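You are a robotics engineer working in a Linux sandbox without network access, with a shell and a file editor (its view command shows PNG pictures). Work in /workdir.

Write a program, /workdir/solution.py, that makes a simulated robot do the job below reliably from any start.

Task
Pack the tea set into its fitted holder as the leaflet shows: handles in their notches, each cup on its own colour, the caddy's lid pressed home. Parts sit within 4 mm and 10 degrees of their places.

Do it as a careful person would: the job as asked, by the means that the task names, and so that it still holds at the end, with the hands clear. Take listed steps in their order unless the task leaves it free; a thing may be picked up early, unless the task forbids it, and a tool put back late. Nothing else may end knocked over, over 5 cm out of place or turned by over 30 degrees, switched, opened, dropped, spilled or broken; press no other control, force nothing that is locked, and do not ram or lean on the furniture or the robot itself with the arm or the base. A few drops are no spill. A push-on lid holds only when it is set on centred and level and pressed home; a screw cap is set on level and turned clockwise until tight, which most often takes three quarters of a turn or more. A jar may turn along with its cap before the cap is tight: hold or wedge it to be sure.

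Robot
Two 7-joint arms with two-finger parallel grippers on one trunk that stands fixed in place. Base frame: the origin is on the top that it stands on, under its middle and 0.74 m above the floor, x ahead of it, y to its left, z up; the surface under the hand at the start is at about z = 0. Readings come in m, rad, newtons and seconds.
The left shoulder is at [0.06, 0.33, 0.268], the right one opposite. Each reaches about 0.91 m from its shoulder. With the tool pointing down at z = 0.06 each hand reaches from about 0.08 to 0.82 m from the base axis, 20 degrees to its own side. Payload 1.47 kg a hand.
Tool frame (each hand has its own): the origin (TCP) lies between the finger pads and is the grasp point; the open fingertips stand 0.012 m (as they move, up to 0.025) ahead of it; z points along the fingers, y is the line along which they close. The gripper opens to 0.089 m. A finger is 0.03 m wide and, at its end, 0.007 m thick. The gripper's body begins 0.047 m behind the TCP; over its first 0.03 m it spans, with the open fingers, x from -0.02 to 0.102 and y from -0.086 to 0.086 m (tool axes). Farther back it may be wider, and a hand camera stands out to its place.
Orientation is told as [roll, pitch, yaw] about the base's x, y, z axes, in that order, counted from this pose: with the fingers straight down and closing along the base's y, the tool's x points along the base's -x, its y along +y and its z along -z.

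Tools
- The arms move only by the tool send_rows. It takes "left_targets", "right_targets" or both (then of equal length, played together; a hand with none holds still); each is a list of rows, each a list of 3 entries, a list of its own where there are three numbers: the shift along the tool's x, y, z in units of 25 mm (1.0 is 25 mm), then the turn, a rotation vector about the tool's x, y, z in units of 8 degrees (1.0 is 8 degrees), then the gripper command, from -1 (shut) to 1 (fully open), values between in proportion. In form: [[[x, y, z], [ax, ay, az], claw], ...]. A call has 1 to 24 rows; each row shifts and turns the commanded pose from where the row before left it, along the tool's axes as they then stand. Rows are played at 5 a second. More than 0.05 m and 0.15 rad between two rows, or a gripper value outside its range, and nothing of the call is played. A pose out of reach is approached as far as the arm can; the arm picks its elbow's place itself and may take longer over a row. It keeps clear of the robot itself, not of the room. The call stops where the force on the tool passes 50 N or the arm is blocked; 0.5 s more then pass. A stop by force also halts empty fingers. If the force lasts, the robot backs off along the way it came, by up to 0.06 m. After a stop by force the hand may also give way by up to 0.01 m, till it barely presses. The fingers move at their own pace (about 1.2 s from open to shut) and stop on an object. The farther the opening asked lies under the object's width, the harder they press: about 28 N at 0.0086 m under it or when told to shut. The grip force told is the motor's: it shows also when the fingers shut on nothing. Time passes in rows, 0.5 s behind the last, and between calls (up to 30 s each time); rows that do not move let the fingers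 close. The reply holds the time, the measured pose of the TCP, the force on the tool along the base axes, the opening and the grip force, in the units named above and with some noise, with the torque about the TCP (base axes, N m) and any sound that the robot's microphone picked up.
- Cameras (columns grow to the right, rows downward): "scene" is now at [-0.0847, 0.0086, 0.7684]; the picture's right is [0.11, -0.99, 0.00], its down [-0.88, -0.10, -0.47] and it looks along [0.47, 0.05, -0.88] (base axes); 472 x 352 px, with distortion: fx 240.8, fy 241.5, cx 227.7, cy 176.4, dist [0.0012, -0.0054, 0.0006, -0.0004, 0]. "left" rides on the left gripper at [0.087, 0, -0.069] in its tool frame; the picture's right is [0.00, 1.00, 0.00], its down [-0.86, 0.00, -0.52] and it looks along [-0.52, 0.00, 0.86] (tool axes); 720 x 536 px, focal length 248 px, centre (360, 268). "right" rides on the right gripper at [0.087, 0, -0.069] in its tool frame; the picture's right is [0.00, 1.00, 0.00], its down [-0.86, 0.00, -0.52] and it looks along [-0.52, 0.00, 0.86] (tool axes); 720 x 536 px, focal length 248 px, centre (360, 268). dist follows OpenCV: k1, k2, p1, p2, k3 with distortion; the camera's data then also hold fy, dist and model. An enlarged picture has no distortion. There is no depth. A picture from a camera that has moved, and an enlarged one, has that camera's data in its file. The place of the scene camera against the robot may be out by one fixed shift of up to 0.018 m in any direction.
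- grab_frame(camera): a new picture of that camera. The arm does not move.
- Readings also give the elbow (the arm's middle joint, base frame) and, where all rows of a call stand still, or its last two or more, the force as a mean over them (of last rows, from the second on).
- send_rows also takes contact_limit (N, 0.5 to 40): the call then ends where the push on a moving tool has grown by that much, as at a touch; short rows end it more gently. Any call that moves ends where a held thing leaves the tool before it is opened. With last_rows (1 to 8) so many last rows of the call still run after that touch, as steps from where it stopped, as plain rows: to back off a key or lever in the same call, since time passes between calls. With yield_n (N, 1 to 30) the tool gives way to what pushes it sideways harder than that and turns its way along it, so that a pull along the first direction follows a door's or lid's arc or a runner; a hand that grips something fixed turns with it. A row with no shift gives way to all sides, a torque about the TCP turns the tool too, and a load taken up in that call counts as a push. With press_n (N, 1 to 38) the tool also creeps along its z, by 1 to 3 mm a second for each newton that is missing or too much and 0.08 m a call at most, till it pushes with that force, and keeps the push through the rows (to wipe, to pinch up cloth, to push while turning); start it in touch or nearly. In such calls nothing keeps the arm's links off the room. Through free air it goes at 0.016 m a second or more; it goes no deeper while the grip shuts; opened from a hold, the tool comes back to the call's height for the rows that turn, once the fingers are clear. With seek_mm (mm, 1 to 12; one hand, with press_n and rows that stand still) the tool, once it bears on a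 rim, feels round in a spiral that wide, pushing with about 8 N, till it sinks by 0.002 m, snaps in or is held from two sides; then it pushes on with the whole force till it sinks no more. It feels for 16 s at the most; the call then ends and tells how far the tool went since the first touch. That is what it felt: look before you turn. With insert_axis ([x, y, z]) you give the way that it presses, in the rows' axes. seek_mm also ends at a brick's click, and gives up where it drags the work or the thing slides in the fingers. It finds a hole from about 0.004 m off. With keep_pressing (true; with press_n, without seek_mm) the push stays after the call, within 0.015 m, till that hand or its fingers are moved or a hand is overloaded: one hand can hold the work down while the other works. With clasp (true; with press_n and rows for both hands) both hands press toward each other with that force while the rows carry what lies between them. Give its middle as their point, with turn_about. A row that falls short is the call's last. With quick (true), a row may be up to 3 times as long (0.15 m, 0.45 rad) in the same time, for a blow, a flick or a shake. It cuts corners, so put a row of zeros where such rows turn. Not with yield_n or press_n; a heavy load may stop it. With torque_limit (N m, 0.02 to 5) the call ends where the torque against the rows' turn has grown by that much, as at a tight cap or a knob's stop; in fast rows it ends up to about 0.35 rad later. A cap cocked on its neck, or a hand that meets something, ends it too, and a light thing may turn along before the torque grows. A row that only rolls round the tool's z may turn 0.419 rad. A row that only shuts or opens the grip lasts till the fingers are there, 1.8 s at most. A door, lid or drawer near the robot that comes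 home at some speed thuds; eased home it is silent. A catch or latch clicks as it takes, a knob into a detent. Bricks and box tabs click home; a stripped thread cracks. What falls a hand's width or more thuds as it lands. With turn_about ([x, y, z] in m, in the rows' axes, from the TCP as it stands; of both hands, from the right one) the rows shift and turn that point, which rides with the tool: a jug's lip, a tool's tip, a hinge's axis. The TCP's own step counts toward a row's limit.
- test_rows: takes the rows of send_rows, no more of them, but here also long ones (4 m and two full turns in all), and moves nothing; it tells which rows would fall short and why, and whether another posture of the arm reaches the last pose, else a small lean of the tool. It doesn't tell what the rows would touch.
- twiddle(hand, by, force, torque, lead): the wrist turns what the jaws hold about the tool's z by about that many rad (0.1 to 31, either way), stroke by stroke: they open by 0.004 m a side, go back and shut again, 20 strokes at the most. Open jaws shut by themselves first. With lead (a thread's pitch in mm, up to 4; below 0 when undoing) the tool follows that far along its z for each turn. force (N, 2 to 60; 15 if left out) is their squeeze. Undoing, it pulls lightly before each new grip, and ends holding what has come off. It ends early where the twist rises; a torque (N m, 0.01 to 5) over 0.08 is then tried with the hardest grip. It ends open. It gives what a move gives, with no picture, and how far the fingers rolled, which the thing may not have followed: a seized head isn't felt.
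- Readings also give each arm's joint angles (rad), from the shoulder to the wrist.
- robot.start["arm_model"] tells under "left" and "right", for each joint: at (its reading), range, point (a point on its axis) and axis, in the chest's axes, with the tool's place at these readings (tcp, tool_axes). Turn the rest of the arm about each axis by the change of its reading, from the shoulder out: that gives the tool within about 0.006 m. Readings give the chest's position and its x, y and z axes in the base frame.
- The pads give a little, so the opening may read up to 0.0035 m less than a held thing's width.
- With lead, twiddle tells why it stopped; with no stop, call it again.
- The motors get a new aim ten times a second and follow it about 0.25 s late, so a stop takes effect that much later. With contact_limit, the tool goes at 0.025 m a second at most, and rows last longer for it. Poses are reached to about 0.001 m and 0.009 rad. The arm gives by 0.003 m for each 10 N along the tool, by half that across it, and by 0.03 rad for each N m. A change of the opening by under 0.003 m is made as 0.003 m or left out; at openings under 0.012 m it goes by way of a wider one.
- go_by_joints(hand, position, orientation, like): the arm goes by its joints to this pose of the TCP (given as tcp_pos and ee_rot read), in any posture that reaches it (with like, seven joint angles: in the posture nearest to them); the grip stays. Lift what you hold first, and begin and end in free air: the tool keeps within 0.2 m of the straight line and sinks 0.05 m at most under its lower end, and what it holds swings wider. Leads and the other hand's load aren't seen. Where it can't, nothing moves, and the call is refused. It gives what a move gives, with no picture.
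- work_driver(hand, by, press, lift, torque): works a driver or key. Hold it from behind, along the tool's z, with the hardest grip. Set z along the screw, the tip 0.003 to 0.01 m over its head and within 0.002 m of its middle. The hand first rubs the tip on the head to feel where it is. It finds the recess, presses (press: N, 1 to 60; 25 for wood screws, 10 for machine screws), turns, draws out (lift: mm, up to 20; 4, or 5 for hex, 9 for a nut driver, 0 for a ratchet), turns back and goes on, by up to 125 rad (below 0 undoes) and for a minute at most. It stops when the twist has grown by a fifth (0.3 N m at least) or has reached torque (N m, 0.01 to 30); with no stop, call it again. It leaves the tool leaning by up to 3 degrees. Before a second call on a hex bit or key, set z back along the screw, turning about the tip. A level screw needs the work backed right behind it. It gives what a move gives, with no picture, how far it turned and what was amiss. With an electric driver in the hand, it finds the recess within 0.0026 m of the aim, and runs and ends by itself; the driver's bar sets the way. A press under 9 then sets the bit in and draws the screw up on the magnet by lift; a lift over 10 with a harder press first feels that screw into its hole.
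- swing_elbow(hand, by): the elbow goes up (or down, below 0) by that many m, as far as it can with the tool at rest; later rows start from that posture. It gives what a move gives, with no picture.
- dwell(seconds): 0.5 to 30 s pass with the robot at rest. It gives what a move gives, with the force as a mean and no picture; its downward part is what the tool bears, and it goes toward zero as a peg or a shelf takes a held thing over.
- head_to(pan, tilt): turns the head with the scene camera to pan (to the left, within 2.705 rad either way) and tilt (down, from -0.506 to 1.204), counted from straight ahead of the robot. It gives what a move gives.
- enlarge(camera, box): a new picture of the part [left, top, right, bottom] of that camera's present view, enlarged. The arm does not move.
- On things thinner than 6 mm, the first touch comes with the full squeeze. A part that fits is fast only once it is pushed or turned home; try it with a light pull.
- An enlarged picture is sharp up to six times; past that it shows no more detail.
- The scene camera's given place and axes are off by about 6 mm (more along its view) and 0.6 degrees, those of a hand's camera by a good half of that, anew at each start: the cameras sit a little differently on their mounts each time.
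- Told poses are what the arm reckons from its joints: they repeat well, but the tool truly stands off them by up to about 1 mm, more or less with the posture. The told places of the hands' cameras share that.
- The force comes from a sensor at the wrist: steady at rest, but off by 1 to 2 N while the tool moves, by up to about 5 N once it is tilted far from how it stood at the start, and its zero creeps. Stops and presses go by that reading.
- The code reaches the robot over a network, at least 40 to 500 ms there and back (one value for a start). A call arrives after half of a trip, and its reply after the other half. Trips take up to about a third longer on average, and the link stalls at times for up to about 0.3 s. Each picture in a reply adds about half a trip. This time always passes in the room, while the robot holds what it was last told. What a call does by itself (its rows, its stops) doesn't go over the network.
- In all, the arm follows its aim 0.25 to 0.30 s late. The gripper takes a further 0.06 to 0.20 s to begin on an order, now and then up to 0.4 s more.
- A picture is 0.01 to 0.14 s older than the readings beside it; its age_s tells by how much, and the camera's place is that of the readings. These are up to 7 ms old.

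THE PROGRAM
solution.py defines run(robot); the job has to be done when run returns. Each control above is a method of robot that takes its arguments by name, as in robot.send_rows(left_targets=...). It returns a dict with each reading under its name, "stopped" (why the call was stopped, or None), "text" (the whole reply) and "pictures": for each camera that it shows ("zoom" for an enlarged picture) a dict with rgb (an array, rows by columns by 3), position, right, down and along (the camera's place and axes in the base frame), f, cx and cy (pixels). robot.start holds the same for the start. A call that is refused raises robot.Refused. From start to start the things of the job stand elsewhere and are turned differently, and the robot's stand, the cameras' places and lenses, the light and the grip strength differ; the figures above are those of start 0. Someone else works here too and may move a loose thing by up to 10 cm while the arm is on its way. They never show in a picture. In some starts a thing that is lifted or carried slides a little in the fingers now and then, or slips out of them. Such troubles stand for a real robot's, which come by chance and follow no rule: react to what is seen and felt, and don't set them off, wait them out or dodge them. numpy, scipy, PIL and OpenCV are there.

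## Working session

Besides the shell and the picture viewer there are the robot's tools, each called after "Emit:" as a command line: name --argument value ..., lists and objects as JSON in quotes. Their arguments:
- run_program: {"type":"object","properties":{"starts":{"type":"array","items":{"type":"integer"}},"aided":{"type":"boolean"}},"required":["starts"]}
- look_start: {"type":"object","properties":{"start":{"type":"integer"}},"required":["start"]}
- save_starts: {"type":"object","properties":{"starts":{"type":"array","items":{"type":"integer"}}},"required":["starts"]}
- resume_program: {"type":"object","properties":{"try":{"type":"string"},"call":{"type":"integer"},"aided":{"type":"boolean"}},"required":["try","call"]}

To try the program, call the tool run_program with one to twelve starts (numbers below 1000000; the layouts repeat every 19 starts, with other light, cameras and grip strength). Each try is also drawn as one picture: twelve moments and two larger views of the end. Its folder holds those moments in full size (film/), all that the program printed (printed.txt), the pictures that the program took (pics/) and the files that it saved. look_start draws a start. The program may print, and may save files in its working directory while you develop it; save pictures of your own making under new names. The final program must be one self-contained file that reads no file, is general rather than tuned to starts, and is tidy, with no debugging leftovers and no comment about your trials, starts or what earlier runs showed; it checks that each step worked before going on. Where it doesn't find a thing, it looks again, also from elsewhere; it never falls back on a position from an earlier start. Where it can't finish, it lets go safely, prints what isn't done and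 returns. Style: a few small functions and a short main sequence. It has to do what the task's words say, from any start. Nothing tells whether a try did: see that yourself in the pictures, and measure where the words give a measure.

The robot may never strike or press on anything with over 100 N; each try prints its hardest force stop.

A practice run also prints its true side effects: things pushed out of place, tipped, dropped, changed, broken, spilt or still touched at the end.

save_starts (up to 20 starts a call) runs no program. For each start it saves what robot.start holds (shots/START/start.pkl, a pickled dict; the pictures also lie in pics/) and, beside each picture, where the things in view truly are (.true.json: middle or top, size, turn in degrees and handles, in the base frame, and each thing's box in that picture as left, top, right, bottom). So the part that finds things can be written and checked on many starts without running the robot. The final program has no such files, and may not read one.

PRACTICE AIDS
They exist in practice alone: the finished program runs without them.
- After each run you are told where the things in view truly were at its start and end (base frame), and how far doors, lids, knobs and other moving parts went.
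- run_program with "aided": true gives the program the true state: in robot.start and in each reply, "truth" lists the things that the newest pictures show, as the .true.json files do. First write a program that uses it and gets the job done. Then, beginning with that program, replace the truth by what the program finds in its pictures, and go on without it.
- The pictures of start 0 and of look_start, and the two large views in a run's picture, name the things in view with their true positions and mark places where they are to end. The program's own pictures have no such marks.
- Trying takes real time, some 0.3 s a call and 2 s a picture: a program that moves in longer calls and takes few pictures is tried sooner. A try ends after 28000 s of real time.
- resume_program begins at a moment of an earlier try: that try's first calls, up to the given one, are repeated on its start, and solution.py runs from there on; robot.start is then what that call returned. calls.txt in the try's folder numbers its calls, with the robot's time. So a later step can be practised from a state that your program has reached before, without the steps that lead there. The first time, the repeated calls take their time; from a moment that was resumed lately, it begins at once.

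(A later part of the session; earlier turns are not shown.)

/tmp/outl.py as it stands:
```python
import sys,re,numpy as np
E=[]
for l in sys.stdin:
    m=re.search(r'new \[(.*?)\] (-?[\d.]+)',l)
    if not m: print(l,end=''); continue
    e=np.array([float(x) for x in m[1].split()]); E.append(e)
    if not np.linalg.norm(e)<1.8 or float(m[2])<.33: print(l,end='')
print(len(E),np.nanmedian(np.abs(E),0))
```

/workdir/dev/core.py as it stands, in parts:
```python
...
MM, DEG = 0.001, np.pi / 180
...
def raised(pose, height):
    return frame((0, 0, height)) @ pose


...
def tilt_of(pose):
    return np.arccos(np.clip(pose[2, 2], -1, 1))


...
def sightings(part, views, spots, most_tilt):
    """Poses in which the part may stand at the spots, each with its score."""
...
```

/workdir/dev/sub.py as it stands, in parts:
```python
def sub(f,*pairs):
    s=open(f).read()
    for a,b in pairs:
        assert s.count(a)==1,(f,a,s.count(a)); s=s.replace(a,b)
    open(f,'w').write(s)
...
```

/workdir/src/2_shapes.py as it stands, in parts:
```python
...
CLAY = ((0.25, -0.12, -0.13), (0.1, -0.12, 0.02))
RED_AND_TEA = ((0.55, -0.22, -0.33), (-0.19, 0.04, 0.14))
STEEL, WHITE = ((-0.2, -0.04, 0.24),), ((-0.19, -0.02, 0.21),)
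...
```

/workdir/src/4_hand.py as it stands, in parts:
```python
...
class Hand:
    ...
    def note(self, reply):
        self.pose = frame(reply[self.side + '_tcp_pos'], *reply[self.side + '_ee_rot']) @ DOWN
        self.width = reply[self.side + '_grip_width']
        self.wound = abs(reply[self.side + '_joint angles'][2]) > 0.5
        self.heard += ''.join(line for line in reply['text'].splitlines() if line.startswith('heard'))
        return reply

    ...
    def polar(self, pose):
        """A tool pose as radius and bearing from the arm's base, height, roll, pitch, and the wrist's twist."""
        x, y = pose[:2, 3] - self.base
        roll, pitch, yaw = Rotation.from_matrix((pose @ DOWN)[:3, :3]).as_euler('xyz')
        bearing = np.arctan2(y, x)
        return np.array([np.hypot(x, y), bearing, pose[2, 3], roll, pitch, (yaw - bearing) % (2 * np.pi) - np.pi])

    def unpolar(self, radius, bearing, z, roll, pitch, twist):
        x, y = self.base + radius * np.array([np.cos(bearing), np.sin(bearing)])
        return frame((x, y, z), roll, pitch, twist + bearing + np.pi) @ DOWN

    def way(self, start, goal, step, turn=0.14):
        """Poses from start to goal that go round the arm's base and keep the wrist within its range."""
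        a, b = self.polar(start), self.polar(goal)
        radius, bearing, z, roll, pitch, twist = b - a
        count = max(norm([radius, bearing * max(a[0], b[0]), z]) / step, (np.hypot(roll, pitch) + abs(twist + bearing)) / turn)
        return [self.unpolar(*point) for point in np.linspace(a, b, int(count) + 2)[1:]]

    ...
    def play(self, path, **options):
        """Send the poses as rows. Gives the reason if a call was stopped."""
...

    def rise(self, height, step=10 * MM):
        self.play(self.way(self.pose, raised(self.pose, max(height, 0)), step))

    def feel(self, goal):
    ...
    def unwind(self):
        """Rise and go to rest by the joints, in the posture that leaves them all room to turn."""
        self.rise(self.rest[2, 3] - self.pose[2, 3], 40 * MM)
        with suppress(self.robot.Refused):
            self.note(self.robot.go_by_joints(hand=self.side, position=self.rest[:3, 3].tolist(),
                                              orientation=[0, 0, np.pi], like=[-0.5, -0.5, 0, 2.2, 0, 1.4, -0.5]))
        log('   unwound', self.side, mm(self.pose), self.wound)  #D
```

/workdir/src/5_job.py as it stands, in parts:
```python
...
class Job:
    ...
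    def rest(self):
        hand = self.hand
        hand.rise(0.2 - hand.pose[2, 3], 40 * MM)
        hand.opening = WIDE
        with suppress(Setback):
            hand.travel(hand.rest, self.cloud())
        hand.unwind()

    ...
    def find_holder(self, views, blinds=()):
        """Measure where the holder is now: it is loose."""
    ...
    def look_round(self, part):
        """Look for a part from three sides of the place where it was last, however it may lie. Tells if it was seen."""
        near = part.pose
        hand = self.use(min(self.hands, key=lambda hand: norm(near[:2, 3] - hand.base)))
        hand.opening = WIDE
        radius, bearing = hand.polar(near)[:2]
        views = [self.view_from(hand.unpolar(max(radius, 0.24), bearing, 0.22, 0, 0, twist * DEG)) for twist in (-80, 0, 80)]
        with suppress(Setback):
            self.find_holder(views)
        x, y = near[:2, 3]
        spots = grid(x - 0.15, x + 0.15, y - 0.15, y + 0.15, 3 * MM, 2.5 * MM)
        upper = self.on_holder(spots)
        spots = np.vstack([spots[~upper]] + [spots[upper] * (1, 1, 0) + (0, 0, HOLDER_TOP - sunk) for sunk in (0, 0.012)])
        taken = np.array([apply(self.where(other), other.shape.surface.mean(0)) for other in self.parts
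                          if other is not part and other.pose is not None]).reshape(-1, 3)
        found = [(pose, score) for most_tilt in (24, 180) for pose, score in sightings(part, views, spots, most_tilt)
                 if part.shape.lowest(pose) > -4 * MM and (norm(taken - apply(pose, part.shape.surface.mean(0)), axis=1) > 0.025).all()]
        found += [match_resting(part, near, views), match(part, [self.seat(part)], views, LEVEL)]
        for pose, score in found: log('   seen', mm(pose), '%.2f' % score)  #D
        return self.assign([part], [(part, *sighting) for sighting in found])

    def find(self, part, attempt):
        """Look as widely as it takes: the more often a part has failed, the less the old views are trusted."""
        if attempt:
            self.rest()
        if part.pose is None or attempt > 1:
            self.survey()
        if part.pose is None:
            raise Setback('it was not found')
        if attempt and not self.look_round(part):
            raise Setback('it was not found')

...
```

```bash
cd /workdir && cat dev/sub.py && python - <<'EOF'
import sys; sys.path.insert(0,'dev')
from sub import *
sub('src/4_hand.py',
('''    def rise(self, height, step=10 * MM):
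        self.play(self.way(self.pose, raised(self.pose, max(height, 0)), step))
''','''    def rise(self, height):
        self.play(self.way(self.pose, raised(self.pose, height), 10 * MM))

    def withdraw(self, height):
        """Go up to the height, and straighten the tool on the way."""
        radius, bearing, z, _, _, twist = self.polar(self.pose)
        self.play(self.way(self.pose, self.unpolar(radius, bearing, max(z, height), 0, 0, twist), 30 * MM))
'''),
('''        """Rise and go to rest by the joints, in the posture that leaves them all room to turn."""
        self.rise(self.rest[2, 3] - self.pose[2, 3], 40 * MM)
        with suppress(self.robot.Refused):
            self.note(self.robot.go_by_joints(hand=self.side, position=self.rest[:3, 3].tolist(),
                                              orientation=[0, 0, np.pi], like=[-0.5, -0.5, 0, 2.2, 0, 1.4, -0.5]))
''','''        """Go to rest by the joints, in the posture that leaves them all room to turn. That is safe only high up."""
        self.withdraw(self.rest[2, 3])
        if self.pose[2, 3] > 0.22:
            with suppress(self.robot.Refused):
                self.note(self.robot.go_by_joints(hand=self.side, position=self.rest[:3, 3].tolist(),
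                                                  orientation=[0, 0, np.pi], like=[-0.5, -0.5, 0, 2.2, 0, 1.4, -0.5]))
'''))
sub('src/5_job.py',
('''        hand.rise(0.2 - hand.pose[2, 3], 40 * MM)
''','''        hand.withdraw(0.2)
'''),
('''        with suppress(Setback):
            self.find_holder(views)
        x, y = near''','''        x, y = near'''),
('''        found = [(pose, score) for most_tilt in (24, 180) for pose, score in sightings(part, views, spots, most_tilt)
''','''        found = [(pose, score * (1 - 0.35 * (tilt_of(pose) > 30 * DEG)))
                 for most_tilt in (24, 180) for pose, score in sightings(part, views, spots, most_tilt)
'''),
('''        if part.pose is None or attempt > 1:
''','''        if part.pose is None or attempt in (2, 5):
'''))
sub('src/2_shapes.py',
('''RED_AND_TEA = ((0.55, -0.22, -0.33), (-0.19, 0.04, 0.14))''','''RED_AND_TEA = ((0.55, -0.22, -0.33), (0.65, -0.42, -0.25), (-0.19, 0.04, 0.14))'''))
EOF
./build.sh; cat dev/t_lying.py; cat dev/replay.py
```

```text
def sub(f,*pairs):
    s=open(f).read()
    for a,b in pairs:
        assert s.count(a)==1,(f,a,s.count(a)); s=s.replace(a,b)
    open(f,'w').write(s)
def between(f,a,b,new):
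    s=open(f).read(); i=s.index(a); j=s.index(b,i) if b else len(s); open(f,'w').write(s[:i]+new+s[j:])
1027 dev/final.py
import sys; sys.path.insert(0,'dev')
from replay import *
from near import zoom
from mont import mont
import time,re
def cases(d):
    """look_round view triples with the part and the last pose"""
    R=Run(d); L=open(R.d+'/log.txt').read().split('\n'); out=[]; pics=[]; name=None
    for l in L:
        if l.startswith('   pic'): pics.append(int(l.split()[1]))
        if l.startswith('SETBACK'): name=next(n for n in sorted(PARTS,key=len,reverse=True) if l[8:].startswith(n))
        if l.startswith('   seen') and (not out or out[-1][1]!=pics[-3:]): out.append((name,pics[-3:]))
    return R,out
if __name__=='__main__':
    R,C=cases('017_start38'); ims=[]; tags=[]; had=set()
    for name,ns in C:
        p=PARTS[name]; vs=[R.view(n) for n in ns]; t=next((v.truth[NAMES[name]] for v in vs if NAMES[name] in v.truth),None)
        if t is None or t['tilt']<30 or name in had: continue
        had.add(name); x,y,z=t['centre']; t0=time.time()
        spots=grid(x-.13,x+.17,y-.17,y+.13,3*MM,2.5*MM)
        print(name,ns,t['centre'],t['tilt'])
        S=sightings(p,vs,spots,180)
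        for pose,q in S: print('   ',np.round((middle(p,pose)-t['centre'])/MM,1),'tilt %.0f low %.1f q %.2f'%(tilt_of(pose)/DEG,p.shape.lowest(pose)/MM,q))
        pose=min(S,key=lambda s:norm(middle(p,s[0])-t['centre']))[0]; print('   %.1fs'%(time.time()-t0))
        ims+=[zoom(v,p.shape,pose,260) for v in vs]; tags+=ns
    mont(ims,'view/a.png',6,None,tags)
import sys,pickle,types,glob,json; sys.path.insert(0,'dev')
from core import *; from show import *
from PIL import Image
NAMES={'teapot':'clay teapot','pitcher':'white pitcher','infuser':'deep infuser','sieve':'shallow sieve','teapot lid':'clay teapot lid','caddy':'red tea caddy','caddy lid':'gold caddy lid','tongs':'bamboo tongs',**{c+' cup':f'small {c} cup' for c in CUP_TINTS}}
PARTS={p.name:p for p in tea_set()}
def middle(part,pose):
    P=np.vstack(part.shape.solids); return apply(pose,(P.max(0)+P.min(0))/2)
def mm(T): return '[%.1f %.1f %.1f | %.1f %.1f %.1f]' % (*(T[:3, 3] / MM), *(Rotation.from_matrix((T @ DOWN if T[2, 2] < 0 else T)[:3, :3]).as_euler('xyz') / DEG))
def unmm(s):
    v=[float(x) for x in s.replace('|',' ').strip('[] ').split()]; return frame(np.array(v[:3])*MM,*(np.array(v[3:])*DEG))
class Run:
    def __init__(s,d):
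        s.d=glob.glob('runs/'+d+'*')[0]; s.V={v['n']:v for v in pickle.load(open(s.d+'/views.pkl','rb'))}; s.h={}; s.files=dict(zip(s.V,sorted(glob.glob(s.d+'/pics/*_zoom.png'),key=lambda f:int(f.split('/')[-1].split('_')[0]))))
        for side in ('left','right'):
            s.h[side]=types.SimpleNamespace(side=side,mount=[v['mount'] for v in s.V.values() if v['side']==side][-1],board_tint=0)
        for side,h in s.h.items():
            vs=[s.view(n) for n,v in s.V.items() if v['side']==side][:6]
            H=unmm([l for l in open(s.d+'/log.txt') if l.startswith('holder '+side)][0].split('[')[1].split(']')[0]); h.holder=s.holder=H
            h.board_tint=np.median(gather(vs,lambda v:v.tint,apply(H,along(rectangle(-110,110,-180,180,-28),5*MM)[0])),0)
    def view(s,n):
        v=s.V[n]; pic=dict(v['pic'],rgb=np.array(Image.open(s.files[n]).convert('RGB')))
        w=View(pic,s.h[v['side']],[apply(v['pose'],f) for f in fingers(v['width'])]); w.tool=v['pose']; w.truth={t['name']:t for t in v['truth'] or []}; return w
def full(v,items=()):
    im=(v.rgb*255*(.75+.25*v.clear[...,None])).astype(np.uint8)
    for sh,p,col in items:
        for u in v.pixels(outline(sh,p,v,3*MM)[0]): cv2.circle(im,(int(u[0]*16),int(u[1]*16)),16,col,-1,cv2.LINE_AA,4)
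    return im
```

Emit:
run_program --starts '[47,48,49,50,51,52,53,54,55,56]' --aided true

```text
start 47: the program ran to its end; ended at 785 s after 309 calls; force stops 0; side effects: none; picture: runs/018_start47/film.png
truly, at the start (base frame, m): clay teapot middle [0.425, 0.301, 0.032], turned 110.0 degrees; deep infuser middle [0.335, 0.349, 0.024], turned -66.0 degrees; clay teapot lid middle [0.487, 0.475, 0.02], turned -56.0 degrees; white pitcher middle [0.25, 0.282, 0.035], turned -102.0 degrees; shallow sieve middle [0.185, 0.401, 0.012], turned 63.0 degrees; small white cup middle [0.185, -0.143, 0.022], turned -58.0 degrees; small green cup middle [0.513, -0.264, 0.022], turned -29.0 degrees; small blue cup middle [0.213, -0.222, 0.024], turned -65.0 degrees; small yellow cup middle [0.35, -0.13, 0.024], turned -90.0 degrees; red tea caddy middle [0.446, -0.108, 0.034], turned 23.0 degrees; bamboo tongs middle [0.467, -0.006, 0.014], turned 64.0 degrees; gold caddy lid middle [0.339, -0.249, 0.014], turned -179.0 degrees; tea set leaflet middle [0.627, 0.077, 0.133], turned -91.0 degrees; fitted tea holder middle [0.32, 0.08, 0.02], turned -90.0 degrees; tea board middle [0.35, 0.08, 0.003], turned -90.0 degrees
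truly, at the end (base frame, m): clay teapot middle [0.369, 0.161, 0.046], turned -90.0 degrees; deep infuser middle [0.368, 0.162, 0.058], turned -140.0 degrees; clay teapot lid middle [0.368, 0.162, 0.082], turned -86.0 degrees; white pitcher middle [0.37, 0.053, 0.049], turned -90.0 degrees; shallow sieve middle [0.369, 0.059, 0.073], turned 3.0 degrees; small white cup middle [0.294, 0.176, 0.038], turned -25.0 degrees; small green cup middle [0.295, 0.113, 0.038], turned 63.0 degrees; small blue cup middle [0.295, 0.049, 0.038], turned -64.0 degrees; small yellow cup middle [0.295, -0.015, 0.038], turned 29.0 degrees; red tea caddy middle [0.369, -0.022, 0.048], turned 53.0 degrees; bamboo tongs middle [0.248, 0.08, 0.036], turned -90.0 degrees; gold caddy lid middle [0.369, -0.022, 0.072], turned -104.0 degrees
truly, parts that move: television wall switch turns from -8 (shut) to 8 (open) degrees: 8 at the start, 8 to 8 on the way, 8 at the end
The tea set is packed.

start 48: the program ran to its end; ended at 987 s after 396 calls; force stops 0; side effects: none; picture: runs/018_start48/film.png
truly, at the start (base frame, m): clay teapot middle [0.425, 0.151, 0.032], turned 110.0 degrees; deep infuser middle [0.261, 0.339, 0.022], turned 51.0 degrees; clay teapot lid middle [0.239, 0.171, 0.02], turned 24.0 degrees; white pitcher middle [0.438, 0.277, 0.035], turned -32.0 degrees; shallow sieve middle [0.174, 0.297, 0.009], turned 129.0 degrees; small white cup middle [0.354, -0.345, 0.024], turned -177.0 degrees; small green cup middle [0.402, -0.445, 0.024], turned 171.0 degrees; small blue cup middle [0.301, -0.427, 0.024], turned 126.0 degrees; small yellow cup middle [0.461, -0.211, 0.024], turned -141.0 degrees; red tea caddy middle [0.445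, -0.28, 0.034], turned -90.0 degrees; bamboo tongs middle [0.495, 0.014, 0.014], turned 83.0 degrees; gold caddy lid middle [0.292, -0.274, 0.014], turned -53.0 degrees; tea set leaflet middle [0.624, -0.015, 0.133], turned -90.0 degrees; fitted tea holder middle [0.32, -0.07, 0.02], turned -90.0 degrees; tea board middle [0.35, -0.07, 0.003], turned -90.0 degrees
truly, at the end (base frame, m): clay teapot middle [0.366, 0.015, 0.046], turned -91.0 degrees; deep infuser middle [0.366, 0.016, 0.058], turned -98.0 degrees; clay teapot lid middle [0.366, 0.016, 0.082], turned 38.0 degrees; white pitcher middle [0.366, -0.092, 0.049], turned -90.0 degrees; shallow sieve middle [0.367, -0.087, 0.073], turned 98.0 degrees; small white cup middle [0.292, 0.029, 0.038], turned -129.0 degrees; small green cup middle [0.292, -0.034, 0.038], turned -63.0 degrees; small blue cup middle [0.292, -0.098, 0.038], turned -128.0 degrees; small yellow cup middle [0.293, -0.163, 0.038], turned -170.0 degrees; red tea caddy middle [0.367, -0.168, 0.048], turned -58.0 degrees; bamboo tongs middle [0.245, -0.067, 0.036], turned -90.0 degrees; gold caddy lid middle [0.367, -0.168, 0.072], turned -8.0 degrees
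teapot: it is not where it was
pitcher: it does not sit in its seat
green cup: it has swung in the hand
The tea set is packed.

start 49: the simulator could not run this start; take another

start 50: the program did not end by itself; ended at 147 s after 49 calls; force stops 0; side effects: none; picture: runs/018_start50/film.png
truly, at the start (base frame, m): clay teapot middle [0.425, 0.301, 0.032], turned 110.0 degrees; deep infuser middle [0.39, 0.439, 0.024], turned -68.0 degrees; clay teapot lid middle [0.309, 0.487, 0.018], turned -146.0 degrees; white pitcher middle [0.26, 0.315, 0.035], turned -101.0 degrees; shallow sieve middle [0.166, 0.451, 0.009], turned -158.0 degrees; small white cup middle [0.333, -0.319, 0.024], turned -146.0 degrees; small green cup middle [0.206, -0.107, 0.024], turned -76.0 degrees; small blue cup middle [0.257, -0.196, 0.024], turned 93.0 degrees; small yellow cup middle [0.362, -0.1, 0.024], turned -75.0 degrees; red tea caddy middle [0.479, -0.119, 0.034], turned -54.0 degrees; bamboo tongs middle [0.452, -0.001, 0.014], turned 106.0 degrees; gold caddy lid middle [0.493, -0.205, 0.014], turned 83.0 degrees; fitted tea holder middle [0.32, 0.08, 0.02], turned -90.0 degrees; tea board middle [0.35, 0.08, 0.003], turned -90.0 degrees; tea set leaflet middle [0.628, 0.075, 0.133], turned -91.0 degrees
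truly, at the end (base frame, m): clay teapot middle [0.425, 0.301, 0.032], turned 110.0 degrees; deep infuser middle [0.39, 0.439, 0.024], turned -68.0 degrees; clay teapot lid middle [0.309, 0.487, 0.018], turned -146.0 degrees; white pitcher middle [0.26, 0.315, 0.035], turned -101.0 degrees; shallow sieve middle [0.166, 0.451, 0.009], turned -158.0 degrees; small white cup middle [0.333, -0.319, 0.024], turned -146.0 degrees; small green cup middle [0.206, -0.107, 0.024], turned -76.0 degrees; small blue cup middle [0.257, -0.196, 0.024], turned 93.0 degrees; small yellow cup middle [0.362, -0.1, 0.024], turned -75.0 degrees; red tea caddy middle [0.479, -0.119, 0.034], turned -54.0 degrees; bamboo tongs middle [0.452, -0.001, 0.014], turned 106.0 degrees; gold caddy lid middle [0.493, -0.205, 0.014], turned 83.0 degrees; fitted tea holder middle [0.32, 0.08, 0.02], turned -90.0 degrees; tea board middle [0.35, 0.08, 0.003], turned -90.0 degrees; tea set leaflet middle [0.628, 0.075, 0.133], turned -91.0 degrees

start 51: the program ran to its end; ended at 839 s after 335 calls; force stops 0; side effects: none; picture: runs/018_start51/film.png
truly, at the start (base frame, m): clay teapot middle [0.475, 0.162, 0.032], turned -92.0 degrees; deep infuser middle [0.372, 0.325, 0.024], turned 78.0 degrees; clay teapot lid middle [0.25, 0.391, 0.017], turned 71.0 degrees; white pitcher middle [0.287, 0.22, 0.035], turned 75.0 degrees; shallow sieve middle [0.18, 0.241, 0.012], turned 26.0 degrees; small white cup middle [0.472, -0.385, 0.024], turned 95.0 degrees; small green cup middle [0.215, -0.258, 0.024], turned 26.0 degrees; small blue cup middle [0.182, -0.327, 0.021], turned -104.0 degrees; small yellow cup middle [0.33, -0.204, 0.024], turned -46.0 degrees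; red tea caddy middle [0.472, -0.197, 0.034], turned 102.0 degrees; bamboo tongs middle [0.472, -0.05, 0.014], turned -124.0 degrees; gold caddy lid middle [0.374, -0.288, 0.014], turned -111.0 degrees; fitted tea holder middle [0.32, -0.02, 0.02], turned -90.0 degrees; tea board middle [0.35, -0.02, 0.003], turned -90.0 degrees; tea set leaflet middle [0.625, -0.02, 0.133], turned -90.0 degrees
truly, at the end (base frame, m): clay teapot middle [0.369, 0.06, 0.046], turned -93.0 degrees; deep infuser middle [0.368, 0.062, 0.058], turned 48.0 degrees; clay teapot lid middle [0.368, 0.062, 0.082], turned -58.0 degrees; white pitcher middle [0.369, -0.047, 0.049], turned -90.0 degrees; shallow sieve middle [0.369, -0.042, 0.073], turned -33.0 degrees; small white cup middle [0.295, 0.076, 0.038], turned 136.0 degrees; small green cup middle [0.294, 0.012, 0.038], turned 99.0 degrees; small blue cup middle [0.294, -0.051, 0.038], turned 29.0 degrees; small yellow cup middle [0.295, -0.116, 0.038], turned -165.0 degrees; red tea caddy middle [0.368, -0.122, 0.048], turned 117.0 degrees; bamboo tongs middle [0.247, -0.019, 0.036], turned -90.0 degrees; gold caddy lid middle [0.368, -0.122, 0.072], turned -35.0 degrees
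green cup: the arm fell short
The tea set is packed.

start 52: the simulator could not run this start; take another

start 53: the program ran to its end; ended at 1079 s after 420 calls; force stops 0; side effects: none; picture: runs/018_start53/film.png
truly, at the start (base frame, m): clay teapot middle [0.469, 0.162, 0.032], turned 102.0 degrees; deep infuser middle [0.375, 0.212, 0.024], turned 70.0 degrees; clay teapot lid middle [0.512, 0.345, 0.018], turned 104.0 degrees; white pitcher middle [0.331, 0.333, 0.035], turned -85.0 degrees; shallow sieve middle [0.203, 0.259, 0.015], turned 36.0 degrees; small white cup middle [0.341, -0.345, 0.024], turned 147.0 degrees; small green cup middle [0.222, -0.25, 0.024], turned -161.0 degrees; small blue cup middle [0.233, -0.37, 0.024], turned 134.0 degrees; small yellow cup middle [0.321, -0.217, 0.024], turned 31.0 degrees; red tea caddy middle [0.471, -0.191, 0.034], turned -131.0 degrees; bamboo tongs middle [0.48, -0.022, 0.014], turned 76.0 degrees; gold caddy lid middle [0.455, -0.377, 0.014], turned -96.0 degrees; tea set leaflet middle [0.62, 0.015, 0.133], turned -90.0 degrees; fitted tea holder middle [0.32, -0.02, 0.02], turned -90.0 degrees; tea board middle [0.35, -0.02, 0.003], turned -90.0 degrees
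truly, at the end (base frame, m): clay teapot middle [0.369, 0.061, 0.046], turned -90.0 degrees; deep infuser middle [0.369, 0.062, 0.058], turned -5.0 degrees; clay teapot lid middle [0.369, 0.062, 0.082], turned 61.0 degrees; white pitcher middle [0.369, -0.048, 0.049], turned -89.0 degrees; shallow sieve middle [0.37, -0.042, 0.073], turned 37.0 degrees; small white cup middle [0.295, 0.076, 0.038], turned 161.0 degrees; small green cup middle [0.296, 0.012, 0.038], turned -91.0 degrees; small blue cup middle [0.295, -0.052, 0.038], turned -166.0 degrees; small yellow cup middle [0.295, -0.117, 0.038], turned -78.0 degrees; red tea caddy middle [0.37, -0.122, 0.048], turned -108.0 degrees; bamboo tongs middle [0.248, -0.02, 0.036], turned -90.0 degrees; gold caddy lid middle [0.37, -0.122, 0.072], turned -36.0 degrees; television power key middle [0.684, 0.37, 0.321], slid to -0.0 (shut 0.0, open 0.002)
truly, parts that move: television wall switch turns from -8 (shut) to 8 (open) degrees: 8 at the start, 8 to 8 on the way, 8 at the end; television power key slides from 0 (shut) to 2 (open) mm: -0 at the start, -0 to -0 on the way, -0 at the end
caddy: stopped in row 6 (right hand): the held thing left the tool; the commanded pose is now the measured one
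green cup: the fingers met something
green cup: the fingers met something
The tea set is packed.

start 54: the simulator could not run this start; take another

start 55: the simulator could not run this start; take another

start 56: the simulator could not run this start; take another
```

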